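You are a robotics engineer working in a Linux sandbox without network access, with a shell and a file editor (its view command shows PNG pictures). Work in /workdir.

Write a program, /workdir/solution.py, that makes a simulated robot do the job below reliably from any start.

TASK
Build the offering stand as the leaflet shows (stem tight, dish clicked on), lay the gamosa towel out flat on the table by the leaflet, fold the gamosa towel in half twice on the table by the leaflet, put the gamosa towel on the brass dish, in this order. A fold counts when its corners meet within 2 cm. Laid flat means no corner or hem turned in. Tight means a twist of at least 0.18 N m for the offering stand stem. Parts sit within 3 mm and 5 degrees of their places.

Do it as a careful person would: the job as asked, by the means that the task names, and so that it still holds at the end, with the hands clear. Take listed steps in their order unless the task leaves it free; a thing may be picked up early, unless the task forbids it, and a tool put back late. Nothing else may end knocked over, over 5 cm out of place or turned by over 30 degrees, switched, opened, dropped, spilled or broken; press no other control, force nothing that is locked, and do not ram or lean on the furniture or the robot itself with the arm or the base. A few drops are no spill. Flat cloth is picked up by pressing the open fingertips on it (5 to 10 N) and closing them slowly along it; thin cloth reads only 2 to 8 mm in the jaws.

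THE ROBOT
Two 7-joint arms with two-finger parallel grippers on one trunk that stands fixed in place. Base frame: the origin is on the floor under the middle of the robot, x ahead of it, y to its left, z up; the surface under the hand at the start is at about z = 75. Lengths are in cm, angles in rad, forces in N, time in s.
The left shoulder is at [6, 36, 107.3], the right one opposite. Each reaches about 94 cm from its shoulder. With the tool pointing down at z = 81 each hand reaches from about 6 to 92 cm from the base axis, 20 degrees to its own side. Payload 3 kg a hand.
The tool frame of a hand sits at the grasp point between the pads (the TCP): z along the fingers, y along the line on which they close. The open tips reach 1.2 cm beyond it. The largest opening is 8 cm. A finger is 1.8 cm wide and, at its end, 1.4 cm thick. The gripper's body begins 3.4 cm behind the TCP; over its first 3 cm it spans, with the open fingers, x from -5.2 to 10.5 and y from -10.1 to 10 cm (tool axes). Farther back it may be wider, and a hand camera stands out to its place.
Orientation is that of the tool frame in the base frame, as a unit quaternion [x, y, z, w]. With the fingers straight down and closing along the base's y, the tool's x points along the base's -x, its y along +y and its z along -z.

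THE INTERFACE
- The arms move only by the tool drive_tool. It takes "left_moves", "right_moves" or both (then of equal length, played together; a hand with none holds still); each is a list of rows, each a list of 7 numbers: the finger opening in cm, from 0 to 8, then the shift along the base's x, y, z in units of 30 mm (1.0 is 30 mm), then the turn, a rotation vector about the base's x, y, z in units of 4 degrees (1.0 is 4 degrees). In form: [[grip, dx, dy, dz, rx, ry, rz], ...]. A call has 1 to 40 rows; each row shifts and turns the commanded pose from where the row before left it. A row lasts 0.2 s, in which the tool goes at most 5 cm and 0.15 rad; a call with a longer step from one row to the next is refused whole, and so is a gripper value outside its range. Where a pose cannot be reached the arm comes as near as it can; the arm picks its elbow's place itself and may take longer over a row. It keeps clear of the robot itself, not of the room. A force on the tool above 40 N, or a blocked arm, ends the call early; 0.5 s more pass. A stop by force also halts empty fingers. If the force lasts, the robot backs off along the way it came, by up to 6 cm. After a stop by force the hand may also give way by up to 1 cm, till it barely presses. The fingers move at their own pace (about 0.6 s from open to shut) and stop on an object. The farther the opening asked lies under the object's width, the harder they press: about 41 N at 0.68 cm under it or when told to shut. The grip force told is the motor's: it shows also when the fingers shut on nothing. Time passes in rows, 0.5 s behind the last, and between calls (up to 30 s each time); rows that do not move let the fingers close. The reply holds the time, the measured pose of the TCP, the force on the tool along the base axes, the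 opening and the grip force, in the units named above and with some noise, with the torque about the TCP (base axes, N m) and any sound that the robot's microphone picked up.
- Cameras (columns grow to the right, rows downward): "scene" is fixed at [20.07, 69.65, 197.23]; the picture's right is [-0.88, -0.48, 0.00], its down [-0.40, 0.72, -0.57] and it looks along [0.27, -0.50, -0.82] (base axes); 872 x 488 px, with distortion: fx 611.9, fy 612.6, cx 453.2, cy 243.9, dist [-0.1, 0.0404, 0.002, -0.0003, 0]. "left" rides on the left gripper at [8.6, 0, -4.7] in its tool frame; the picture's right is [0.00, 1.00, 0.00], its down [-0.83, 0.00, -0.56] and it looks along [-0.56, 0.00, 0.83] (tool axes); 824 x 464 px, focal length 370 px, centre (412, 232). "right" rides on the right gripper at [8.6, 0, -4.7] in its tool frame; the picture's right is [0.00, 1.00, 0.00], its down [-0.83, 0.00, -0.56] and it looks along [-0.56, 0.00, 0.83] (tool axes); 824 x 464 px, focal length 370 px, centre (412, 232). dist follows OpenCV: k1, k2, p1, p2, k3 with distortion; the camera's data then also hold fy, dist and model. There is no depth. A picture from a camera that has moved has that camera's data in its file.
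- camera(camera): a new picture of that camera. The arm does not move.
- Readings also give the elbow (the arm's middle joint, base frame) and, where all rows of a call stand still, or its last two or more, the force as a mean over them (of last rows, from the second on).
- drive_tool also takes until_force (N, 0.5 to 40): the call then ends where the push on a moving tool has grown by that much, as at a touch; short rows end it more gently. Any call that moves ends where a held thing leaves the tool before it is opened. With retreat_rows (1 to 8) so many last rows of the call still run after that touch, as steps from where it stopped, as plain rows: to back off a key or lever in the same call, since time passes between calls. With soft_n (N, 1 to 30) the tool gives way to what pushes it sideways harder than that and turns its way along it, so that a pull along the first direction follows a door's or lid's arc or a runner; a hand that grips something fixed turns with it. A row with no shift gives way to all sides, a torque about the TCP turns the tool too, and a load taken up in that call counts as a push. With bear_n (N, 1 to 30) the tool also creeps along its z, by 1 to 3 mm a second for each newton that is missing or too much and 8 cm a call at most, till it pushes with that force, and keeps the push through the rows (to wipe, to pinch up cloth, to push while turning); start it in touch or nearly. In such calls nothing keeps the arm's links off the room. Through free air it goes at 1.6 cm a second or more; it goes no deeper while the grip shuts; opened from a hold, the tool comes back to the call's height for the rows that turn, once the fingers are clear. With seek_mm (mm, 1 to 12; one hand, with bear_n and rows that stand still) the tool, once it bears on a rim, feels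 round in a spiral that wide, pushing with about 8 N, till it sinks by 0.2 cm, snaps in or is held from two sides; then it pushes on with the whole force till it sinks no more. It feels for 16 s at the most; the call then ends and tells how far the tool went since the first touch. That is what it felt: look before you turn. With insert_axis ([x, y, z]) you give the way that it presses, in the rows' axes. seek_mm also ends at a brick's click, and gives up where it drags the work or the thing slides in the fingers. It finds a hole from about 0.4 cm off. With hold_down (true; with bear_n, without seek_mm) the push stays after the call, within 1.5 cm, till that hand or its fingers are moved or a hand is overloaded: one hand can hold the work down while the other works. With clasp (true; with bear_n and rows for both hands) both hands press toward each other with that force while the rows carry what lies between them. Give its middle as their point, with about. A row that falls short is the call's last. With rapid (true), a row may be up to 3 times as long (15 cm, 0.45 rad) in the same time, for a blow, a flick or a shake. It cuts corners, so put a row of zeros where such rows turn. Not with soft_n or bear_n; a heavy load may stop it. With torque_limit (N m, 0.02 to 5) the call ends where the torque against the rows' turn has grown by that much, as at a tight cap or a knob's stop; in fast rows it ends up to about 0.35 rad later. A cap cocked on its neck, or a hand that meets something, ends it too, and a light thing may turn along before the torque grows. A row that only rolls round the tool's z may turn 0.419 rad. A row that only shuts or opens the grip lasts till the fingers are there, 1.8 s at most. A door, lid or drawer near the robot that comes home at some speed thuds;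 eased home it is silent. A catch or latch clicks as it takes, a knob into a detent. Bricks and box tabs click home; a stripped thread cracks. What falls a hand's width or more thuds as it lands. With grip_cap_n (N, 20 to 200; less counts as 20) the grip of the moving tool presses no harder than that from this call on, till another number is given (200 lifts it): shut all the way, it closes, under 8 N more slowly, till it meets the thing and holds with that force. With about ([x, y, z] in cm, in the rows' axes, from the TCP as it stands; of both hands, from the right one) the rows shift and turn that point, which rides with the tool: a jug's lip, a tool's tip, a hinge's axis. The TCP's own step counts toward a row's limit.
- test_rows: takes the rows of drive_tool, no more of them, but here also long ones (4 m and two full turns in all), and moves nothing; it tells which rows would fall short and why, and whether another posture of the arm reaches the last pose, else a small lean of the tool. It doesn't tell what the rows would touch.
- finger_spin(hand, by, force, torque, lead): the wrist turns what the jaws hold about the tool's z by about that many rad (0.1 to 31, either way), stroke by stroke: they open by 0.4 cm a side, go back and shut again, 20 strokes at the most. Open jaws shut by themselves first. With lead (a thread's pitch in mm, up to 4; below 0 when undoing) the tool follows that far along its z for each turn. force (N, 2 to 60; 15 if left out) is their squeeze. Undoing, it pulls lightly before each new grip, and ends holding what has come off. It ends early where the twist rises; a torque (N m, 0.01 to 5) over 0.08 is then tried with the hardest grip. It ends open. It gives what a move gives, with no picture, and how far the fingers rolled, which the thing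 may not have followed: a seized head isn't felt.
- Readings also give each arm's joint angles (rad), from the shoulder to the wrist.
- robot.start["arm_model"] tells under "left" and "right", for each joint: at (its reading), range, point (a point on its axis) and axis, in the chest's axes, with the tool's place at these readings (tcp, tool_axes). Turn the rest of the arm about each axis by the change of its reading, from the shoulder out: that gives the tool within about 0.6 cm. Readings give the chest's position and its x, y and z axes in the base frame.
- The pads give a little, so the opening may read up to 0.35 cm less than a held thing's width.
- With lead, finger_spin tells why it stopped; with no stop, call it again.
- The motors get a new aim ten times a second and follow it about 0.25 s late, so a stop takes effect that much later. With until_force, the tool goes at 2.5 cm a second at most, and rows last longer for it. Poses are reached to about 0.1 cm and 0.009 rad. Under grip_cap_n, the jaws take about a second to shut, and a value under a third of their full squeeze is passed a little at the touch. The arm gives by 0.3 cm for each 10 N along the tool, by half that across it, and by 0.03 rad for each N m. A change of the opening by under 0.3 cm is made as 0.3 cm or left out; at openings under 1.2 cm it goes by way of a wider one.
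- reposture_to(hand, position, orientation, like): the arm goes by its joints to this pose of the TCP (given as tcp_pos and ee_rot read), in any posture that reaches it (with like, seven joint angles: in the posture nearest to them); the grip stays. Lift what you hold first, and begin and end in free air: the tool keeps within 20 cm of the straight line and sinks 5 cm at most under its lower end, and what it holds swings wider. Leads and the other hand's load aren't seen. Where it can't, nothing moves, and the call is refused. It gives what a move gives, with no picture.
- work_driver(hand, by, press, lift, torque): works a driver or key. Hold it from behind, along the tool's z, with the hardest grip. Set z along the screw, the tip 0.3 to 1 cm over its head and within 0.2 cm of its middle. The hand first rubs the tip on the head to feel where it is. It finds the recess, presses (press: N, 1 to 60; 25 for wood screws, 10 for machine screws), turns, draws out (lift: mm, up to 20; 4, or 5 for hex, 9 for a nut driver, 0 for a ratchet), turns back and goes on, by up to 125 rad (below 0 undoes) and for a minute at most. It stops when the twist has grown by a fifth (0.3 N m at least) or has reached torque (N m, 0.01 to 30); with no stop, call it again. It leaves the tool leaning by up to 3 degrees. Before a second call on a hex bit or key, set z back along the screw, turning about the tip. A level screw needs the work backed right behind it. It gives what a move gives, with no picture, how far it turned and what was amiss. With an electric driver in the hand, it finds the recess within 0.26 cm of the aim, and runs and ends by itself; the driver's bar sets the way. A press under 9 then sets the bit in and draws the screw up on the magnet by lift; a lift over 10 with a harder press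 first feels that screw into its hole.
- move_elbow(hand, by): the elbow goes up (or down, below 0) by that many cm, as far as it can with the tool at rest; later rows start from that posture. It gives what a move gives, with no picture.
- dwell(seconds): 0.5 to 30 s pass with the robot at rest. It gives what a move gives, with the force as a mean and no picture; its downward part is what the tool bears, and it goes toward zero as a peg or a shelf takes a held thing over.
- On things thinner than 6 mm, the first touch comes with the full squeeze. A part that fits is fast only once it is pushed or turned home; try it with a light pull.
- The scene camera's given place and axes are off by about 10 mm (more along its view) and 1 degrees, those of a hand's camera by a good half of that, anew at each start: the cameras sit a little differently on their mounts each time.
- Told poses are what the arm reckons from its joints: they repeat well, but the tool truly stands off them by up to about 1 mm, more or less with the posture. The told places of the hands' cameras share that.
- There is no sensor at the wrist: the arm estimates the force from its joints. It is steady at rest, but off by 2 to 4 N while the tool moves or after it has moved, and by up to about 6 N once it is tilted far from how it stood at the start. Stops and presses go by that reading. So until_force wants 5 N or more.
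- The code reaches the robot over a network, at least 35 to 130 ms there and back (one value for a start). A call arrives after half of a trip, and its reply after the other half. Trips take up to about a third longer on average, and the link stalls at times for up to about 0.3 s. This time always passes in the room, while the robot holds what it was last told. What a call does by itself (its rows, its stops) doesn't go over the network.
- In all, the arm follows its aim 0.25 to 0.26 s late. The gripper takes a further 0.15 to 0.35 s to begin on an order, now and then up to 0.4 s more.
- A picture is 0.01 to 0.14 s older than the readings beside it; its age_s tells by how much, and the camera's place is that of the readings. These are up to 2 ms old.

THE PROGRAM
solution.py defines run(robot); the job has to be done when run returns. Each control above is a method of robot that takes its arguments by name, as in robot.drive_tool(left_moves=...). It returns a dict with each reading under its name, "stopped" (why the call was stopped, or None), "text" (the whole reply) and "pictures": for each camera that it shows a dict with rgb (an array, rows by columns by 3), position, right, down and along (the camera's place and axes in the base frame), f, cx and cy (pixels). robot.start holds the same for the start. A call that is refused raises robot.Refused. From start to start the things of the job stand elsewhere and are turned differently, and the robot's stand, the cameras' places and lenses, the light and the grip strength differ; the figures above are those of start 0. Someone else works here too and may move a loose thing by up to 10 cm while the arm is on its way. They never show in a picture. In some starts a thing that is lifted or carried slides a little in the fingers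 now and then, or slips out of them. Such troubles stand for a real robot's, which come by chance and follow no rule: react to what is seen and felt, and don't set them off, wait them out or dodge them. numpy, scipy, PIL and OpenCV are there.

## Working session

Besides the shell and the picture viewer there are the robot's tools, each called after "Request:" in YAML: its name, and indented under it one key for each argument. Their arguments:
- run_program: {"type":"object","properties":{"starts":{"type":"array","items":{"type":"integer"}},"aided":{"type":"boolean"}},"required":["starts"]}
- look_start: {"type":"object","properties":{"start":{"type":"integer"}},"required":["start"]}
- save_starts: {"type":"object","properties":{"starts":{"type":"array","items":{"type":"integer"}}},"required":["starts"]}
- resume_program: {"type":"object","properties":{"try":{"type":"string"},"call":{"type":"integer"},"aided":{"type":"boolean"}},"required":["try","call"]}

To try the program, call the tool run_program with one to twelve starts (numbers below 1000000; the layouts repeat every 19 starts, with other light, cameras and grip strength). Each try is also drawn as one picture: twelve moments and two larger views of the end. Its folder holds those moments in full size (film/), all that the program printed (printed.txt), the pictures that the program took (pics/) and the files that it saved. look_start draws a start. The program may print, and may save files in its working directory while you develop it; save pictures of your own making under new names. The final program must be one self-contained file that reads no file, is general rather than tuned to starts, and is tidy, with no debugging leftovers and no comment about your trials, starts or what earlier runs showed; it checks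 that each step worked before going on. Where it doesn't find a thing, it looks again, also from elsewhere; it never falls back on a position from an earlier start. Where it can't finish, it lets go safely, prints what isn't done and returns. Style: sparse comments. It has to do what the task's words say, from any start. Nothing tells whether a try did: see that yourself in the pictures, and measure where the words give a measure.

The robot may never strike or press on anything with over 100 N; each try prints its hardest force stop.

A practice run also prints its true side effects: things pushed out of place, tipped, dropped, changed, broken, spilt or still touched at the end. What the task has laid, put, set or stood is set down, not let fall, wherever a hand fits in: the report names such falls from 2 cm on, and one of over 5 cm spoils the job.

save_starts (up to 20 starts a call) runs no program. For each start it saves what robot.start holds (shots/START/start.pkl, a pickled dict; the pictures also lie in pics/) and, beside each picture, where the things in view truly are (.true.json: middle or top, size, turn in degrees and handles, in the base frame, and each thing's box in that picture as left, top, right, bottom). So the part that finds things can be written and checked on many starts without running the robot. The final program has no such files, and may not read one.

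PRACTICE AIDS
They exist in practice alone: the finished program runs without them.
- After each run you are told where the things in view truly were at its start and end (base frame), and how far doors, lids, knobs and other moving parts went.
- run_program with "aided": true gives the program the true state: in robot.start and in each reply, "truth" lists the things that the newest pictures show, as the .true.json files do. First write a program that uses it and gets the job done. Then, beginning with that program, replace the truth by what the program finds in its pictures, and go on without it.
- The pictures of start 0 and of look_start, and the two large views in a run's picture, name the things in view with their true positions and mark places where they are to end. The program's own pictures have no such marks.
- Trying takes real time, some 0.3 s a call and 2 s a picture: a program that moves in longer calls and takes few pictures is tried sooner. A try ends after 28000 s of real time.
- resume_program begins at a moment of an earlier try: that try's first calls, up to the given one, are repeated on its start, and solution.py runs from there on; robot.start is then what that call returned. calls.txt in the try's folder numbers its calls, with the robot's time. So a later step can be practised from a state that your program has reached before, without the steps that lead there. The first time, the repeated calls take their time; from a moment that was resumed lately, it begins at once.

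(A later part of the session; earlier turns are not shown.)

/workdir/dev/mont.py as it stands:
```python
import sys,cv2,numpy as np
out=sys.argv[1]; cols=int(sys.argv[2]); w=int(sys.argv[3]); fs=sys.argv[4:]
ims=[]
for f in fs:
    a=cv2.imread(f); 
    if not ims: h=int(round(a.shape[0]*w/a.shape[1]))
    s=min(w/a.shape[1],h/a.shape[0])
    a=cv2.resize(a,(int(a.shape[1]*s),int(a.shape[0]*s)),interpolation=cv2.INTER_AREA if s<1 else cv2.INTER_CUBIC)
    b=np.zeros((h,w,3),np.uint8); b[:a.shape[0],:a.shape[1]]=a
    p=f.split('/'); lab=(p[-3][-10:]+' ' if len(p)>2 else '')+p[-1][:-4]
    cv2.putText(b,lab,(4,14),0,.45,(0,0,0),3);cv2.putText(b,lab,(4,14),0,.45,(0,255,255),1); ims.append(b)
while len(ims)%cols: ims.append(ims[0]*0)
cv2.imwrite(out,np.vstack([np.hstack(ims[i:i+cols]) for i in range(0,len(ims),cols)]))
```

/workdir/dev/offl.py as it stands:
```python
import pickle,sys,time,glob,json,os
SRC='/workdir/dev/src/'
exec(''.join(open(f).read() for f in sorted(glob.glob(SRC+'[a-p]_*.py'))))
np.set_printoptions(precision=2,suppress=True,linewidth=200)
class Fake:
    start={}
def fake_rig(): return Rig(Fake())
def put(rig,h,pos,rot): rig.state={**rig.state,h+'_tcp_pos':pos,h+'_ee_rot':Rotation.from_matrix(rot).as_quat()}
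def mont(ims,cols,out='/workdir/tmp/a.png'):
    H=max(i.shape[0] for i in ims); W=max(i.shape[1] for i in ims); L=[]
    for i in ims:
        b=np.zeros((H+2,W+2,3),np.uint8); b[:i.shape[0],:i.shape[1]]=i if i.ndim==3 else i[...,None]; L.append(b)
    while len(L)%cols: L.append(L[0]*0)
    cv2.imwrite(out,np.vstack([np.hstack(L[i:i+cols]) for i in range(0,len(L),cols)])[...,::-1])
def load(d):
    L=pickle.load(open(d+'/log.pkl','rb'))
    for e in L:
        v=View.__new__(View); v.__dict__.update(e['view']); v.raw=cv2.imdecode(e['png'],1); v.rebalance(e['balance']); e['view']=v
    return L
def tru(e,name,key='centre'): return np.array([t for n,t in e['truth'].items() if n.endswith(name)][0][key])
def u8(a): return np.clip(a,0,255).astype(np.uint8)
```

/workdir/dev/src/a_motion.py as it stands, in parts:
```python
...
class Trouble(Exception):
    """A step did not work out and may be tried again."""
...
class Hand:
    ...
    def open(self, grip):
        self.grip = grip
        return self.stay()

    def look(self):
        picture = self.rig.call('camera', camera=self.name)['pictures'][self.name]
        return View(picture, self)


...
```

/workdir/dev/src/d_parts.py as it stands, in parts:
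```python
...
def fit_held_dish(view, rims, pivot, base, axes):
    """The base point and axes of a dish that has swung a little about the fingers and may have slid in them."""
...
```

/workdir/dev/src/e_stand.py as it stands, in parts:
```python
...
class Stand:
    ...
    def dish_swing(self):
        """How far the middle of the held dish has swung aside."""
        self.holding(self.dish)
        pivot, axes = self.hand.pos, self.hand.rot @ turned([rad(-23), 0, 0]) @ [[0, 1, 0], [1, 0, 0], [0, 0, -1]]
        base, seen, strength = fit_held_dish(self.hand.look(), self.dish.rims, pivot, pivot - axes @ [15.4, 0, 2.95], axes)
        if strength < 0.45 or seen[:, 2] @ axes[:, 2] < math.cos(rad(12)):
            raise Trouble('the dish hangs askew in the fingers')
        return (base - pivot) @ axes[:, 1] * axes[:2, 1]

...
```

```bash
cd /workdir/dev; python3 - <<'E'
s=open('src/e_stand.py').read()
s=s.replace('''        base, seen, strength = fit_held_dish(self.hand.look(), self.dish.rims, pivot, pivot - axes @ [15.4, 0, 2.95], axes)
        if strength < 0.45 or seen[:, 2] @ axes[:, 2] < math.cos(rad(12)):
            raise Trouble('the dish hangs askew in the fingers')
        return (base - pivot) @ axes[:, 1] * axes[:2, 1]''','''        base, _, strength = fit_held_dish(self.hand.look(), self.dish.rims, pivot, pivot - axes @ [15.4, 0, 2.95], axes)
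        if strength < 0.3 or self.hand.gap > 1.0:
            raise Trouble('the dish hangs askew in the fingers')
        return (base - pivot) @ axes[:, 1] * axes[:2, 1] * (strength > 0.42)''')
open('src/e_stand.py','w').write(s)
E
cat base0.py; for f in e31 e36 e34; do echo "#### $f"; cat $f.py; done
```

```text
import math, time, pickle
import numpy as np, cv2
from scipy.spatial.transform import Rotation as Rot

DOWN = np.array([[-1.,0,0],[0,1,0],[0,0,-1]])
def rz(a): return Rot.from_rotvec([0,0,a]).as_matrix()
def rv(v): return Rot.from_rotvec(v).as_matrix()
def down(yaw=0., pitch=0.):
    return rz(yaw) @ rv([0,pitch,0]) @ DOWN
class Rig:
    def __init__(s, robot):
        s.r = robot; s.last = robot.start
        if 'left_tcp_pos' not in s.last: s.last = robot.dwell(seconds=0.5)
        s.grip = {h: (min(8., s.last[h+'_finger_gap']) if s.last[h+'_grip_force']<3 else 0) for h in ('left','right')}
        s.n = 0
    def pos(s,h): return np.array(s.last[h+'_tcp_pos'],float)
    def rot(s,h): return Rot.from_quat(s.last[h+'_ee_rot']).as_matrix()
    def call(s,name,**kw):
        t=time.time()
        r = getattr(s.r,name)(**kw)
        if 'left_tcp_pos' in r: s.last = r
        if r.get('truth'): s.truth = r
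        if r.get('stopped') and 0: print(name, {k:(v if 'moves' not in k else len(v)) for k,v in kw.items()}, 'stopped', r.get('stopped'), 'pics', list(r.get('pictures',{}) or {}), 'dt %.1f'%(time.time()-t))
        return r
    def rows(s,h,way,step=3.5,turn=0.12,grip=None):
        p,R = s.pos(h), s.rot(h); out=[]
        g = s.grip[h] if grip is None else grip
        for q,Q in way:
            q = p if q is None else np.array(q,float); Q = R if Q is None else Q
            w = Rot.from_matrix(Q@R.T).as_rotvec()
            n = max(1,math.ceil(np.linalg.norm(q-p)/step),math.ceil(np.linalg.norm(w)/turn))
            out += [[g,*((q-p)/n/3),*(np.degrees(w)/n/4)]]*n
            p,R=q,Q
        return [[float(x) for x in r] for r in out]
    def move(s,h,p=None,R=None,grip=None,step=3.5,turn=0.12,way=None,**kw):
        if grip is not None: s.grip[h]=grip
        rows = s.rows(h,way or [(p,R)],step,turn)
        for i in range(0,len(rows),40):
            r = s.call('drive_tool',**{h+'_moves':rows[i:i+40]},**kw)
            if r['stopped']: break
        (r['stopped'] or 'out of reach' in r['text']) and print('   ->',(r['stopped'] or 'OUT OF REACH')[:70],h,s.last[h+'_tcp_pos'],'gap',s.last[h+'_finger_gap'])
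        return r
    def shot(s,cam,tag=None):
        r = s.call('camera',camera=cam)
        p = r['pictures'][cam]
        if tag: pickle.dump(dict(p,reply={k:v for k,v in r.items() if k!='pictures'}),open(tag+'.pkl','wb'))
        return p
    def view(s,h,target,dist,yaw,tilt):
        # camera looks at target; tilt = angle of the view from straight down, toward yaw
        R = down(yaw, math.radians(34.2)-tilt)
        al = R@np.array([-0.562,0,0.827])
        c = np.array(target)-al*dist
        return c-R@np.array([8.6,0,-4.7]), R
def thing(r,name):
    return [t for t in r['truth'] if t['name'].endswith(name)][0]
def brief(r,h):
    print('   #',(r['stopped'] or '')[:110],'|',*[r[h+'_'+k] for k in('tcp_pos','force','torque','finger_gap','grip_force')], {k:v for k,v in r.items() if not k.startswith(('left','right','chest','stopped')) and k not in('text','truth','pictures')})
def tr(g,name):
    t=thing(g.truth,name); print('   T',name,t['centre'],t.get('yaw'),t.get('tilt'),t.get('foot_top_z')); return np.array(t['centre'])
def hold(g,h,grip,n=1,**kw):
    g.grip[h]=grip
    r=g.call('drive_tool',**{h+'_moves':[[grip,0,0,0,0,0,0]]*n},**kw); brief(r,h); return r
def move2(g,L=None,R=None,step=3.0,turn=0.12,**kw):
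    # L,R: lists of (p,Rot) of equal length
    cur={h:(g.pos(h),g.rot(h)) for h in ('left','right')}; rows={'left':[],'right':[]}
    for a,b in zip(L,R):
        d={}
        for h,(q,Q) in (('left',a),('right',b)):
            p,P=cur[h]; q=p if q is None else np.array(q,float); Q=P if Q is None else Q
            d[h]=(q-p,Rot.from_matrix(Q@P.T).as_rotvec()); cur[h]=(q,Q)
        n=max(1,*[math.ceil(max(np.linalg.norm(v)/step,np.linalg.norm(w)/turn)) for v,w in d.values()])
        for h,(v,w) in d.items(): rows[h]+=[[float(x) for x in (g.grip[h],*(v/n/3),*(np.degrees(w)/n/4))]]*n
    for i in range(0,len(rows['left']),40):
        r=g.call('drive_tool',left_moves=rows['left'][i:i+40],right_moves=rows['right'][i:i+40],**kw)
        if r['stopped']: break
    print('   =>',(r['stopped'] or '')[:70],'OOR'*('out of reach' in r['text']),*[r[h+'_'+k] for h in('left','right') for k in('tcp_pos','force','finger_gap')])
    return r
def tw(g,cam='scene'):
    g.shot(cam); t=thing(g.truth,'towel'); print('   W',t['own_corners'],t['lies_open'],'top',t['top_z']); return np.array(t['own_corners'])
def pinch(g,h,p,R,gap=3,z0=81,f=7):
    g.move(h,[p[0],p[1],max(z0+4,g.pos(h)[2])],R,grip=gap); g.move(h,[p[0],p[1],z0],R)
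    g.move(h,[p[0],p[1],75],R,step=0.5,until_force=6)
    r=g.call('drive_tool',**{h+'_moves':[[0,0,0,0,0,0,0]]*6},bear_n=f); g.grip[h]=0; brief(r,h)
SH={'left':np.array([6,36,107.3]),'right':np.array([6,-36,107.3])}
def span(h,p,R):
    v=np.array(p)-20.7*R[:,2]-SH[h]; a=v@R[:,2]
    return math.hypot(a,np.linalg.norm(v-a*R[:,2])-8.8)
def lean(h,p,R,lim=68):
    d=np.array(p)-SH[h]; ax=np.cross(d,[0,0,1]); ax/=np.linalg.norm(ax)
    for t in range(0,75,3):
        Q=rv(ax*math.radians(t))@R
        if span(h,p,Q)<lim: break
    return np.array(p,float),Q
def pinch2(g,h,p,R,gap=3,seq=None,f=7,z0=78.5,uf=6,**kw):
    g.move(h,[p[0],p[1],max(z0,g.pos(h)[2])],R,grip=gap); g.move(h,[p[0],p[1],z0],R)
    r=g.move(h,[p[0],p[1],75],R,step=0.5,until_force=uf); z=g.pos(h)[2]
    if seq is None: seq=[0]*6
    r=g.call('drive_tool',**{h+'_moves':[[float(s),0,0,0,0,0,0] for s in seq]},bear_n=f,**kw); g.grip[h]=0; brief(r,h)
    return r[h+'_finger_gap']
def slow(a,n,end=1.3): return [a]*2+[float(x) for x in np.linspace(a,end,n)[1:]]+[0]*4
def both(g,l,r,n=1,**kw):
    g.grip['left']=l; g.grip['right']=r
    q=g.call('drive_tool',left_moves=[[l,0,0,0,0,0,0]]*n,right_moves=[[r,0,0,0,0,0,0]]*n,**kw); brief(q,'left'); brief(q,'right')
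def overview(g,c=(60,18,75),d=40):
    g.move('left',[g.pos('left')[0],g.pos('left')[1],100],grip=8)
    g.move('left',*g.view('left',c,d,0,math.radians(10)),grip=8); k=tw(g,'left')
    print('   pairs',np.round([k[2]-k[1],k[3]-k[0],k[2]-k[3],k[1]-k[0]],1).tolist()); return k
def unpinch(g,h,gap=4,f=5):
    p=g.pos(h); g.move(h,[p[0],p[1],75],step=0.4,until_force=5)
    r=g.call('drive_tool',**{h+'_moves':[[gap/2,0,0,0,0,0,0],[gap,0,0,0,0,0,0]]},bear_n=f); g.grip[h]=gap; brief(r,h)
    g.move(h,g.pos(h)+[0,0,4],step=1.5)
def tension(g,want=2.5,n=8,d=0.3):
    for i in range(n):
        u=g.pos('left')-g.pos('right'); u/=np.linalg.norm(u)
        f=(np.array(g.last['right_force'])-np.array(g.last['left_force']))@u/2
        print('   tension %.1f at %.1f'%(f,np.linalg.norm(g.pos('left')-g.pos('right'))))
        if f>want: break
        g.call('drive_tool',left_moves=[[0,*(u*d/3),0,0,0],[0]*7],right_moves=[[0,*(-u*d/3),0,0,0],[0]*7])
def unpinch2(g,pl,pr,z,gap=4,n=4,**kw):
    move2(g,[([*g.pos('left')[:2],z],None)],[([*g.pos('right')[:2],z],None)],step=.5)
    dl=(np.array(pl)-g.pos('left')[:2])/n/3; dr=(np.array(pr)-g.pos('right')[:2])/n/3
    gs=np.linspace(0,gap,n+1)[1:]
    q=g.call('drive_tool',left_moves=[[float(x) for x in (s,*dl,0,0,0,0)] for s in gs],right_moves=[[float(x) for x in (s,*dr,0,0,0,0)] for s in gs],**kw)
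    g.grip['left']=g.grip['right']=gap; brief(q,'left'); brief(q,'right')
def scoop(g,h,E,u,R0,w=5,c=.4,roll=3,n=5,f=6,keep=1,shots=False,roll1=None):
    u=np.array([*u,0.]); ax=np.cross(u,[0,0,1]); R=rv(ax*math.radians(roll))@R0
    p=np.array([*E,0.])+u*(w/2-c)
    g.move(h,[*p[:2],max(g.pos(h)[2],80)],R,grip=w); g.move(h,[*p[:2],78.5]); g.move(h,[*p[:2],75],step=.5,until_force=5)
    if shots: g.shot(h)
    gs=list(np.linspace(w,1.3,n)[1:])+[0]; prev=w
    for s in gs:
        d=u*(prev-s)/2*keep/3; prev=s
        r=g.call('drive_tool',**{h+'_moves':[[float(x) for x in (s,*(d/2),0,0,0)]]*2+[[float(s),0,0,0,0,0,0]]*(1 if s else 3)},bear_n=f)
        if shots: g.shot(h)
    g.grip[h]=0; brief(r,h)
def unscoop(g,h,u,w=5,n=4,f=4):
    u=np.array([*u,0.]); p=g.pos(h); g.move(h,[p[0],p[1],75],step=.4,until_force=5)
    prev=0.4
    for s in np.linspace(0,w,n+1)[1:]:
        d=u*(prev-s)/2/3; prev=s
        r=g.call('drive_tool',**{h+'_moves':[[float(x) for x in (s,*(d/2),0,0,0)]]*2+[[float(s),0,0,0,0,0,0]]},bear_n=f)
    g.grip[h]=w; brief(r,h)
def letgo(g,h,u,R0,w=5,roll=-8,n=3,pin=True):
    u=np.array([*u,0.]); R=rv(np.cross(u,[0,0,1])*math.radians(roll))@R0
    p=g.pos(h); g.move(h,p,R)
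    if pin: g.move(h,[p[0],p[1],p[2]-3],step=.3,until_force=5); g.move(h,g.pos(h)+[0,0,.08])
    prev=0.4; rows=[]
    for s in np.linspace(0,w,n+1)[1:]:
        d=u*(prev-s)/2/3+np.array([0,0,(s-prev)/2*math.sin(math.radians(-roll))/3]); prev=s
        rows+=[[float(x) for x in (s,*(d/2),0,0,0)]]*2+[[float(s),0,0,0,0,0,0]]
    r=g.call('drive_tool',**{h+'_moves':rows}); g.grip[h]=w; brief(r,h)
def spread(k):
    d=np.linalg.norm(k[:,None]-k[None],axis=2); print('   SPREAD %.2f'%d.max(), np.round(k-k.mean(0),1).tolist())
def rows2(g,dl,dr,gl,gr,n=1,rest=0):
    return dict(left_moves=[[float(x) for x in (gl,*(np.array(dl)/3/n),0,0,0)]]*n+[[float(gl),0,0,0,0,0,0]]*rest, right_moves=[[float(x) for x in (gr,*(np.array(dr)/3/n),0,0,0)]]*n+[[float(gr),0,0,0,0,0,0]]*rest)
def unit(v): v=np.array(v,float); return v/np.linalg.norm(v)
def corners(k):
    # near-right, near-left, far-left, far-right
    c=k[:,:2].mean(0); o=np.argsort(np.arctan2(k[:,1]-c[1],k[:,0]-c[0])); return [o[0],o[3],o[2],o[1]]
def scoop3(g,h,E,u,R0,w=5,t=.26,c=.5,n=4,f=6,vary=1.,end=1.3):
    u=np.array([*u,0.]); ax=np.cross(u,[0,0,1]); th=lambda s: t/(w+1.4)+vary*(t/(max(s,end)+1.4)-t/(w+1.4))
    p=np.array([*E,0.])+u*(w/2-c)
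    g.move(h,[*p[:2],max(g.pos(h)[2],80)],rv(ax*th(w))@R0,grip=w); g.move(h,[*p[:2],78]); g.call('drive_tool',**{h+'_moves':g.rows(h,[([*p[:2],75],None)],step=.5)},until_force=5)
    z=g.pos(h)[2]; prev=w
    for s in list(np.linspace(w,end,n)[1:])+[0]:
        d=u*(prev-s)/2/3; r=np.degrees(ax*(th(s)-th(prev)))/4; prev=s
        q=g.call('drive_tool',**{h+'_moves':[[float(x) for x in (s,*(d/2),*(r/2))]]*2+[[float(s),0,0,0,0,0,0]]*(1 if s else 3)},bear_n=f)
    g.grip[h]=0; return z,q[h+'_finger_gap']
def kk(g,cam):
    g.shot(cam); return np.array(thing(g.truth,'towel')['own_corners'])
#### e31
def run(robot):
    g = Rig(robot); g.truth=robot.start; g.grip={'left':0,'right':0}
    RL,RR=g.rot('left'),g.rot('right'); tw(g,'left')
    q=g.call('drive_tool',**rows2(g,[0,0.6,0],[0,-0.0,0],0,0,1,0)) if 0 else None
    q=g.call('drive_tool',**rows2(g,[0,-.25,0],[0,.25,0],0,0,1,0)); brief(q,'left')
    q=g.call('drive_tool',**rows2(g,[0,0,0],[0,0,0],7,7,1,1)); tw(g,'left'); g.shot('right')
    g.grip['left']=g.grip['right']=7
    move2(g,[([*g.pos('left')[:2],90],RL)],[([*g.pos('right')[:2],90],RR)]); tw(g,'left'); g.shot('right')
    g.move('right',[45,-5,110],down(0),grip=8)
    overview(g,(55,18,75),35)
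#### e36
def run(robot):
    g = Rig(robot); g.truth=robot.start; g.grip['left']=0
    rad=math.radians; h='left'; k=tw(g,h)
    R=rv([rad(38),0,0])@down(0); print(R[:,2])
    b=(k[0,:2]+k[3,:2])/2+[6,2.8]
    g.move(h,way=[([b[0],b[1]+1,83],R),([*b,80.3],R)],step=1); tw(g,h)
    g.move(h,grip=3); tw(g,h)
    g.move(h,g.pos(h)+[0,-3,0],step=.7); tw(g,h)
    g.move(h,g.pos(h)+[0,0,4],down(0)); spread(tw(g,h))
    spread(overview(g,(54,6,75),25))
#### e34
def run(robot):
    g = Rig(robot); g.truth=robot.start
    rad=math.radians; h='left'; R=down(0)
    k=kk(g,h); spread(k)
    for d,H in ((3.5,5),(3.5,3),(6,5),(3.5,8),(6,3)):
        E=np.array([k[:,0].mean()+d,k[:,1].min()])
        z,gap=scoop3(g,h,E,(0,1),R,w=5.5,t=.42,n=5,vary=.5); X,Y=g.pos(h)[:2]; kk(g,h)
        g.move(h,way=[([X,Y,79],R),([X,Y+3,90],R),([X,Y+6,98],R),([X,Y+18,98],R)],step=2); g.call('dwell',seconds=1)
        g.move(h,way=[([X,Y+14,93],R),([X,Y+6,85],R),([X,Y+1,77+H],R),([X,Y-1,76.3+H],R)],step=1.5); k1=kk(g,h)
        g.move(h,grip=7); g.move(h,g.pos(h)+[0,0,2]); k=kk(g,h)
        print((d,H),z,gap); spread(k)
```

```bash
cd /workdir/dev; for f in e29 e32 e27; do echo "#### $f"; cat $f.py; done; for r in 017 018 019; do echo "### $r"; awk '/^def run/{p=1} p' ../runs/${r}_start2/solution.py; ls ../runs/${r}_start2/pics | tr '\n' ' '; done; grep -v '^   ->' ../runs/019_start2/printed.txt | cut -c1-220
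```

```text
#### e29
def run(robot):
    g = Rig(robot); g.truth=robot.start
    rad=math.radians
    g.move('right',[45,-25,110],down(0),grip=8)
    g.move('left',*g.view('left',(59,18,75),40,0,rad(10)),grip=8); k=tw(g,'left')
    idx=corners(k); nr,nl,fl,fr=k[idx][:,:2]
    e=unit(nl-nr); u=np.array([e[1],-e[0]]); a=math.atan2(e[1],e[0])-math.pi/2
    RL,RR=down(a-rad(90)),down(a+rad(90))
    IN=4.0
    g.move('left',[48,34,95],RL); g.move('right',[48,2,105],RR); g.move('right',[48,2,95],RR)
    scoop(g,'left',nl-e*IN,u,RL,w=3.6,n=4,roll=.7); tw(g,'left')
    scoop(g,'right',nr+e*(IN-1),u,RR,w=3.6,n=4,roll=.7); tw(g,'right')
    al,ar=g.pos('left')[:2],g.pos('right')[:2]
    move2(g,[([*al,78.5],RL)],[([*ar,78.5],RR)],step=1); tw(g,'left'); g.shot('right')
    tension(g,2.0); al,ar=g.pos('left')[:2],g.pos('right')[:2]
    def go(pts,step=2):
        move2(g,[([x,al[1],z],RL) for x,z in pts],[([x,ar[1],z],RR) for x,z in pts],step=step); k=tw(g,'left'); g.shot('right'); return k
    go([(52,88),(52,97),(46,103)])
    tension(g,2.0); al,ar=g.pos('left')[:2],g.pos('right')[:2]
    go([(44,103),(46,100),(54,95),(65,86)],1.5)
    k=go([(62,87),(58,86.5),(54,83.5)],1.5)
    nl,nr=k[idx[2],:2],k[idx[3],:2]
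    e2=unit(nl-nr); u2=np.array([e2[1],-e2[0]]); m=(nl+nr)/2+u2*3.2; d=np.linalg.norm(al-ar)/2
    top=(k[idx[0],:2]+k[idx[1],:2])/2-(al+ar)/2; m-=e2*(top@e2)
    bl,br=m+e2*d,m-e2*d
    move2(g,[([*bl,79],RL)],[([*br,79],RR)],step=1); tw(g,'left'); g.shot('right')
    move2(g,[([*bl,76.6],RL)],[([*br,76.6],RR)],step=.5); tw(g,'left'); g.shot('right')
    for s,dd in ((2,.9),(4,1),(7,1.5)):
        v=[*(-u2*dd),0]; g.call('drive_tool',**rows2(g,v,v,s,s,2,1)); tw(g,'left'); g.shot('right')
    g.grip['left']=g.grip['right']=7
    move2(g,[([*g.pos('left')[:2],90],RL)],[([*g.pos('right')[:2],90],RR)]); tw(g,'left'); g.shot('right')
    g.move('right',[45,-5,110],down(0),grip=8)
    overview(g,(55,18,75),35)
#### e32
def run(robot):
    g = Rig(robot); g.truth=robot.start
    rad=math.radians; h='left'
    g.move('right',[45,-30,110],down(0),grip=8)
    k=tw(g,'left'); E=(k[1,:2]+k[2,:2])/2+[6.0,0]; E[1]=max(k[1,1],k[2,1])
    print(scoop3(g,h,E,(0,-1),down(0),w=4.6,t=.3)); R=down(0); X=E[0]
    g.move(h,g.pos(h)+[0,0,2],step=1); k=tw(g,h)
    a=g.pos(h)[:2]; c=(k[0,:2]+k[3,:2])/2; b=c+[6.0,4.4]
    def pose(t):
        s=(1-math.cos(t*math.pi))/2
        return [*(a+(b-a)*s),78.3+2.2*t+13*math.sin(t*math.pi)], R
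    for ts in ((.1,.2,.3,.4,.5),(.6,.7,.8),(.9,1)):
        g.move(h,way=[pose(t) for t in ts],step=1.5); tw(g,h)
    hold(g,h,7,2); spread(tw(g,h))
    g.move(h,g.pos(h)+[0,0,10]); tw(g,h)
    spread(overview(g,(54,6,75),25))
#### e27
def run(robot):
    g = Rig(robot); g.truth=robot.start
    rad=math.radians; h='left'
    g.move('left',[45,35,110],down(0),grip=8); h='right'
    g.move(h,[50,8,100],down(0)); k=tw(g,h); spread(k)
    g.move(h,[53.5,-2,86],down(0))
    scoop(g,h,(53.5,-4.9),(0,1),down(0),w=5.5,n=5); R=down(0)
    g.move(h,g.pos(h)+[0,0,2],step=1); k=tw(g,h); spread(k)
    g.move(h,way=[([53.5,0,88],R),([53.5,4,97],R),([53.5,6,104],R)],step=1.5); k=tw(g,'scene'); spread(k)
    g.move(h,way=[([56,6,117],R),([62.5,-22,117],R)],step=2); k=tw(g,'scene'); spread(k)
    g.move('left',*g.view('left',(65,-30,98),45,rad(-70),rad(55)))
    g.move(h,way=[([62.5,-19,114],R)],step=1.5); k=tw(g,'left'); spread(k)
    for q in ([62.5,-23,109],[62.5,-30,102],[62.5,-35.5,96],[62.5,-38,93.5]):
        g.move(h,q,R,step=1.2); k=tw(g,'left'); spread(k)
    for s,d in ((2,-.8),(4,-1),(6,-1.)):
        g.move(h,g.pos(h)+[0,d,0],grip=s,step=.5)
    g.move(h,g.pos(h)+[0,0,8]); k=tw(g,'left'); spread(k)
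    g.move(h,*g.view(h,(65,-30,92),30,0,rad(15)),grip=8); k=tw(g,h); spread(k)
### 017
def run(robot):
    g = Rig(robot); g.truth=robot.start
    rad=math.radians
    g.grip['left']=0
    print(g.last['left_joint angles'],g.last['right_joint angles'])
    pinch(g,'right',[53.9,21.9],down(rad(35)),gap=2.5)
    g.shot('right')
    g.move('right',[53.9,21.9,80],step=1.5)
    L=down(rad(-200)); R=down(rad(45))
    move2(g,[([58,42,108],L)],[([58,10,108],R)],step=2)
    tw(g)
    move2(g,[([72,36,108],L)],[([72,0,108],R)],step=2)
    tw(g)
    for i in range(3):
        move2(g,[([72,36.5+.5*i,108],L)],[([72,-.5-.5*i,108],R)],step=2)
        tw(g)
    print(g.last['left_joint angles'],g.last['right_joint angles'])
    move2(g,[([76,37,102],L),([66,37,92],L)],[([76,-1,102],R),([66,-1,92],R)],step=2)
    tw(g)
    move2(g,[([52,37,81],L),([48,37,77.3],L)],[([52,-1,81],R),([48,-1,77.3],R)],step=1.5)
    tw(g); g.shot('left'); g.shot('right')
    g.grip['left']=g.grip['right']=3
    g.call('drive_tool',left_moves=[[3,0,0,0,0,0,0]]*2,right_moves=[[3,0,0,0,0,0,0]]*2)
    move2(g,[([48,37,90],L)],[([48,-1,90],R)],step=1.5)
    g.move('right',[40,-20,110],down(0),grip=8)
    g.move('left',*g.view('left',[60,18,75],45,rad(0),rad(10)),grip=8); tw(g,'left')
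226_right.json 226_right.png 232_right.json 232_right.png 235_scene.json 235_scene.png 237_scene.json 237_scene.png 239_scene.json 239_scene.png 241_scene.json 241_scene.png 243_scene.json 243_scene.png 245_scene.json 245_scene.png 247_scene.json 247_scene.png 248_left.json 248_left.png 249_right.json 249_right.png 254_left.json 254_left.png ### 018
def run(robot):
    g = Rig(robot); g.truth=robot.start
    rad=math.radians; h='right'
    g.grip['left']=0
    b=np.array([math.cos(rad(35)),math.sin(rad(35))]); tip=np.array([52.2,20.7])
    slow=lambda a,n: [a]*3+list(np.linspace(a,1.3,n)[1:])+[0]*3
    for inset,gap,seq in ((2,2.5,slow(2.5,5)),(2.5,2.5,slow(2.5,5)),(3,3,None),(3,3,slow(3,6)),(3.5,4,None)):
        print('inset',inset,'gap',gap,seq)
        w=pinch2(g,h,tip+b*inset,down(rad(35)),gap=gap,seq=seq)
        g.shot(h); t=thing(g.truth,'towel'); print(t['own_corners'])
        g.move(h,g.pos(h)+[0,0,1.5],step=1); print(g.last[h+'_finger_gap'])
        g.shot(h); t=thing(g.truth,'towel'); print(t['own_corners'])
        g.move(h,g.pos(h)-[0,0,1],step=1)
        hold(g,h,gap,2); g.move(h,g.pos(h)+[0,0,6])
        g.shot(h); t=thing(g.truth,'towel'); print(t['own_corners']); tip=np.array(t['own_corners'][3][:2])
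227_right.json 227_right.png 232_right.json 232_right.png 235_right.json 235_right.png 239_right.json 239_right.png 244_right.json 244_right.png 246_right.json 246_right.png 250_right.json 250_right.png 256_right.json 256_right.png 258_right.json 258_right.png 262_right.json 262_right.png 268_right.json 268_right.png 270_right.json 270_right.png 274_right.json 274_right.png 279_right.json 279_right.png 282_right.json 282_right.png 286_right.json 286_right.png ### 019
def run(robot):
    g = Rig(robot); g.truth=robot.start
    rad=math.radians; h='right'
    g.grip['left']=0
    b=np.array([math.cos(rad(35)),math.sin(rad(35))]); tip=np.array([52.2,20.7])
    for inset,gap,n in ((2.5,3.5,8),(3,3.5,8),(3,4,10),(3.5,4,10)):
        w=pinch2(g,h,tip+b*inset,down(rad(35)),gap=gap,seq=slow(gap,n))
        g.move(h,g.pos(h)+[0,0,2],step=1); print(inset,gap,g.last[h+'_finger_gap'])
        tip=tw(g,h)[3,:2]
        if g.last[h+'_finger_gap']>0.08: break
    L=down(rad(-200)); R=down(rad(45))
    move2(g,[([58,42,108],L)],[([58,10,108],R)],step=2)
    tw(g)
    move2(g,[([72,36,108],L)],[([72,1,108],R)],step=2)
    tw(g)
    for i in range(3):
        move2(g,[([72,36.5+.5*i,108],L)],[([72,.5-.5*i,108],R)],step=2)
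        tw(g)
    move2(g,[([76,37.5,102],L),([66,37.5,92],L)],[([76,-.5,102],R),([66,-.5,92],R)],step=2)
    tw(g)
    move2(g,[([52,37.5,81],L),([48,37.5,77.3],L)],[([52,-.5,81],R),([48,-.5,77.3],R)],step=1.5)
    tw(g); g.shot('left'); g.shot('right')
    g.grip['left']=g.grip['right']=3
    g.call('drive_tool',left_moves=[[3,0,0,0,0,0,0]]*2,right_moves=[[3,0,0,0,0,0,0]]*2)
    move2(g,[([48,37,90],L)],[([48,-1,90],R)],step=1.5)
    g.move('right',[40,-20,110],down(0),grip=8)
    g.move('left',[48,30,110],down(rad(-100)),grip=8)
    g.move('left',*g.view('left',[60,18,75],45,rad(0),rad(10)),grip=8); tw(g,'left')
227_right.json 227_right.png 233_right.json 233_right.png 240_right.json 240_right.png 247_right.json 247_right.png 249_scene.json 249_scene.png 251_scene.json 251_scene.png 253_scene.json 253_scene.png 255_scene.json 255_scene.png 257_scene.json 257_scene.png 259_scene.json 259_scene.png 261_scene.json 261_scene.png 262_left.json 262_left.png 263_right.json 263_right.png 269_left.json 269_left.png    #  | [54.32, 22.19, 76.38] [1.9, 1.6, 6.6] [-0.08, 0.12, -0.06] 0.0 32.8 {'clock': 285.0}
2.5 3.5 0.0
   W [[63.7, 13.6, 76.1], [57.1, 47.3, 72.6], [55.1, 48.4, 92.1], [51.3, 21.7, 75.1]] 0.4 top 94.9
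   #  | [53.84, 23.51, 76.35] [0.2, 0.7, 8.1] [-0.25, -0.02, 0.0] 0.15 2.1 {'clock': 300.4}
3 3.5 0.07
   W [[63.6, 13.6, 75.7], [57.1, 47.4, 72.6], [55.2, 48.4, 92.1], [50.4, 22.4, 75.1]] 0.41 top 94.9
   #  | [52.92, 24.19, 76.38] [1.3, -0.4, 6.6] [-0.19, 0.04, 0.0] 0.15 42.0 {'clock': 309.4}
3 4 0.15
   W [[63.7, 13.6, 75.6], [57.1, 47.3, 72.6], [55.1, 48.4, 92.1], [51.6, 22.4, 75.2]] 0.39 top 94.9
   =>   [58.05, 41.99, 108.04] [-1.7, 0.4, -1.2] 0.15 [57.9, 10.12, 107.98] [0.9, 0.3, 0.3] 0.15
   W [[56.0, 6.5, 84.7], [62.3, 43.1, 85.3], [57.4, 42.7, 105.2], [56.9, 8.7, 104.5]] 0.25 top 108.0
   =>   [71.99, 35.96, 108.03] [-1.5, -1.3, 0.6] 0.15 [72.0, 1.15, 108.08] [0.8, 0.9, 0.9] 0.15
   W [[73.2, -1.8, 84.1], [77.7, 36.6, 85.4], [71.4, 36.7, 105.2], [71.0, -0.4, 104.6]] 0.17 top 108.0
   =>   [72.03, 36.42, 108.02] [-1.6, -4.0, 0.5] 0.18 [72.04, 0.47, 107.98] [2.5, 2.7, 0.9] 0.15
   W [[74.0, -2.0, 84.0], [77.2, 36.9, 85.3], [71.5, 37.4, 105.3], [71.3, -1.2, 104.4]] 0.15 top 108.0
   =>   [71.94, 36.9, 107.99] [-1.2, -6.2, 0.4] 0.18 [71.93, 0.19, 107.95] [1.9, 5.3, 1.2] 0.15
   W [[74.8, -2.0, 83.8], [76.8, 36.9, 85.3], [71.6, 37.8, 105.1], [71.1, -1.3, 104.3]] 0.13 top 108.0
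   =>   [72.05, 37.19, 108.03] [-2.1, -9.5, 0.7] 0.18 [71.95, -0.35, 107.93] [1.0, 8.2, 0.6] 0.18
   W [[76.3, -1.8, 83.5], [76.6, 36.9, 85.2], [71.8, 38.2, 105.1], [71.0, -1.6, 104.0]] 0.12 top 108.0
   =>   [66.02, 37.51, 92.01] [-2.5, -10.6, 0.2] 0.18 [66.03, -0.43, 92.18] [0.2, 11.5, -0.2] 0.18
   W [[77.1, -1.4, 76.6], [73.0, 38.2, 75.1], [66.0, 38.4, 88.9], [64.3, -1.1, 88.5]] 0.31 top 92.0
   =>   [47.89, 37.6, 77.16] [-1.8, -11.9, 0.7] 0.18 [48.04, -0.5, 77.38] [0.8, 12.4, 1.9] 0.18
   W [[73.0, -3.1, 75.1], [72.6, 38.1, 75.1], [47.5, 38.4, 75.1], [47.1, -1.9, 75.1]] 0.93 top 77.2
   =>   [48.08, 37.75, 90.02] [-1.3, 0.1, -0.9] 3.0 [48.05, -2.02, 89.67] [1.7, 0.5, 0.3] 2.96
   W [[72.7, -3.5, 75.1], [72.1, 38.0, 75.1], [46.1, 36.8, 75.3], [46.5, -2.4, 75.1]] 0.98 top 76.6
```

```bash
cd /workdir/dev; for r in 013 014 015 016; do echo "### $r"; awk '/^def run/{p=1} p' ../runs/${r}_start2/solution.py;  grep ' W ' ../runs/${r}_start2/printed.txt | cut -c1-150;  ls ../runs/${r}_start2/pics | grep png | tr '\n' ' '; done
```

```text
### 013
def run(robot):
    g = Rig(robot); g.truth=robot.start
    rad=math.radians
    r=g.call('reposture_to',hand='right',position=[50,-10,105],orientation=[0,1,0,0],like=[0.4,0,0.1,2,0,1.1,0.4])
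    g.move('left',[45,40,115],down(0))
    k=tw(g); A=k[2]
    pinch(g,'right',A+[0.2,2,0],down(rad(90)),gap=2.5)
    g.move('right',[56,16,128],None,step=2.5); k=tw(g)
    g.move('right',[52,26,128],None,step=2)
    g.call('dwell',seconds=1); k=tw(g)
    g.move('right',way=[([52,22,121],None),([54,-2,97],None)],step=2); k=tw(g)
    g.move('left',*g.view('left',[53,20,75],30,rad(-60),rad(15))); k=tw(g,'left')
   W [[51.3, 30.7, 76.1], [51.1, 17.8, 78.3], [60.0, 12.0, 76.2], [63.4, 31.8, 75.1]] 0.28 top 81.8
   W [[59.2, 26.1, 76.3], [55.0, 13.2, 98.6], [56.5, 14.5, 118.1], [55.3, 15.0, 82.9]] 0.11 top 120.5
   W [[54.8, 25.2, 76.1], [56.3, 12.6, 98.9], [56.3, 14.6, 118.3], [57.8, 12.7, 83.4]] 0.12 top 120.6
   W [[54.9, 25.8, 76.1], [54.5, 13.9, 98.8], [55.7, 15.3, 118.3], [54.3, 15.4, 83.2]] 0.12 top 120.6
   W [[54.6, 25.4, 76.0], [55.2, 13.3, 98.9], [55.7, 15.3, 118.2], [55.9, 13.6, 83.3]] 0.12 top 120.6
201_scene.png 208_scene.png 211_scene.png 213_scene.png 215_left.png ### 014
def run(robot):
    g = Rig(robot); g.truth=robot.start
    def ex(r): print({k:v for k,v in r.items() if not k.startswith(('left_','right_','chest')) and k not in('text','truth','pictures')})
    rows=g.rows('right',[([56,16,128],None)],2.5)
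    r=g.call('test_rows',right_moves=rows); print(r['text']); ex(r)
    r=g.move('right',[56,16,128],None,step=2.5); ex(r)
    r=g.move('right',[52,26,128],None,step=2.5); ex(r)
    r=g.move('right',g.pos('right')+[0,0,-8],None,step=2.5); ex(r)
    r=g.move('right',g.pos('right')+[0,0,-8],None,step=2.5); ex(r)
    for i in range(4): g.move('right',g.pos('right')+[0.1,0,0],None)
    for i in range(3): hold(g,'right',0)
    r=g.call('test_rows',right_moves=g.rows('right',[([50,10,100],None)],2.5)); print(r['text']); ex(r)
### 015
def run(robot):
    g = Rig(robot); g.truth=robot.start
    rad=math.radians; h='left'
    r=g.call('reposture_to',hand='right',position=[40,-20,110],orientation=[0,1,0,0],like=[0.4,0,0.1,2,0,1.1,0.4])
    k=tw(g); A=k[2]
    pinch(g,h,A+[0.2,2,0],down(rad(-90)),gap=2.5)
    g.move(h,*lean(h,[56,16,128],down(rad(-90))),step=2.5)
    for yaw in (-90,0,-180,45):
        R=down(rad(yaw))
        g.move(h,*lean(h,[55,5,128],R),step=2)
        g.call('dwell',seconds=1); k=tw(g)
        g.move(h,way=[lean(h,[55,9,122],R),lean(h,[55,40,93],R)],step=2)
        g.move('right',*g.view('right',[55,12,75],32,rad(50),rad(20))); k=tw(g,'right')
        g.move('right',[40,-20,110],down(0))
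        g.move(h,*lean(h,[55,15,128],R),step=2)
   W [[51.3, 30.7, 76.1], [51.1, 17.8, 78.3], [60.0, 12.0, 76.2], [63.4, 31.8, 75.1]] 0.28 top 81.8
   W [[52.2, 12.5, 83.2], [55.9, 2.0, 106.2], [55.3, 3.9, 125.3], [55.5, 2.8, 90.6]] 0.11 top 128.0
   W [[52.6, 19.2, 75.8], [50.9, 32.8, 75.9], [55.2, 39.2, 90.0], [59.2, 20.7, 75.6]] 0.21 top 93.0
   W [[52.1, 4.8, 83.1], [56.7, 3.7, 105.8], [55.9, 5.2, 125.1], [56.3, 5.9, 90.4]] 0.09 top 127.9
   W [[50.6, 10.5, 75.1], [54.7, 33.9, 75.1], [55.9, 40.4, 90.1], [54.7, 22.9, 75.1]] 0.3 top 92.8
   W [[60.4, 6.9, 83.0], [52.7, 2.6, 105.9], [53.9, 4.7, 125.3], [53.1, 4.4, 90.5]] 0.1 top 127.8
   W [[59.8, 14.0, 75.1], [53.7, 29.3, 77.4], [54.0, 39.9, 90.1], [55.6, 12.9, 75.1]] 0.27 top 92.7
   W [[55.2, 4.6, 83.0], [60.2, 7.1, 105.6], [54.9, 8.7, 125.2], [55.4, 10.9, 90.5]] 0.09 top 127.7
   W [[57.7, 6.6, 82.9], [60.1, 10.5, 106.2], [54.9, 9.1, 125.3], [60.4, 12.6, 90.7]] 0.09 top 127.5
201_scene.png 210_scene.png 213_right.png 219_scene.png 222_right.png 228_scene.png 231_right.png 237_scene.png 240_right.png ### 016
def run(robot):
    g = Rig(robot); g.truth=robot.start
    rad=math.radians; h='left'
    for yaw in (-90,-180,-135,0):
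        R=down(rad(yaw))
        g.move(h,*lean(h,[56,-3,124],R),step=2.5)
        g.call('dwell',seconds=1); k=tw(g)
        g.move(h,way=[lean(h,[56,3,117],R),lean(h,[56,25,103],R),lean(h,[56,48,95],R)],step=2)
        g.move('right',*g.view('right',[55,17,75],32,rad(50),rad(25))); k=tw(g,'right')
        g.move('right',[40,-20,110],down(0))
        if yaw!=0: g.move(h,*lean(h,[55,20,124],R),step=2.5)
   W [[53.8, 7.5, 79.5], [56.9, -4.9, 102.0], [56.3, -4.1, 121.3], [56.7, -2.4, 86.3]] 0.12 top 124.0
   W [[52.3, 21.2, 75.1], [52.1, 41.8, 76.2], [56.1, 47.3, 91.9], [50.7, 25.5, 75.4]] 0.34 top 95.0
   W [[63.1, -2.2, 78.8], [57.8, -2.4, 101.2], [55.0, -2.9, 121.3], [53.2, 0.2, 86.7]] 0.1 top 123.9
   W [[63.6, 13.6, 76.0], [57.1, 47.1, 72.7], [55.1, 48.4, 92.1], [52.2, 20.7, 75.1]] 0.4 top 94.9
   W [[60.5, 3.1, 78.7], [53.5, -4.2, 101.8], [55.3, -3.5, 121.1], [55.1, -3.2, 86.1]] 0.09 top 123.8
   W [[59.9, 15.1, 76.1], [60.0, 46.8, 73.1], [55.0, 47.6, 92.3], [61.6, 19.8, 78.4]] 0.24 top 95.1
   W [[54.3, -3.4, 78.6], [58.4, -7.5, 102.1], [57.1, -3.1, 121.3], [56.9, -1.0, 86.1]] 0.09 top 123.8
   W [[50.9, 12.5, 75.4], [59.2, 39.4, 75.1], [57.0, 48.4, 92.0], [54.5, 31.6, 75.1]] 0.29 top 94.8
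211_scene.png 214_right.png 220_scene.png 223_right.png 229_scene.png 232_right.png 238_scene.png 241_right.png ls: cannot access '../runs/014_start2/pics': No such file or directory
```

```bash
cd /workdir/runs; python3 ../dev/mont.py ../tmp/a.png 3 560 013_start2/pics/215_left.png 015_start2/pics/213_right.png 015_start2/pics/222_right.png 015_start2/pics/231_right.png 016_start2/pics/214_right.png 016_start2/pics/223_right.png 016_start2/pics/232_right.png 016_start2/pics/241_right.png 019_start2/pics/269_left.png; python3 - <<'E'
exec(open('/workdir/dev/offl.py').read())
ims=[]
for d in ('100','101','106','108'):
  for e in load('/workdir/runs/048_start'+d):
    if e.get('tag')=='towel': ims.append(u8(e['view'].rgb))
print(len(ims)); mont(ims[:4],2,'/workdir/tmp/b.png')
E
```

```text
8
```

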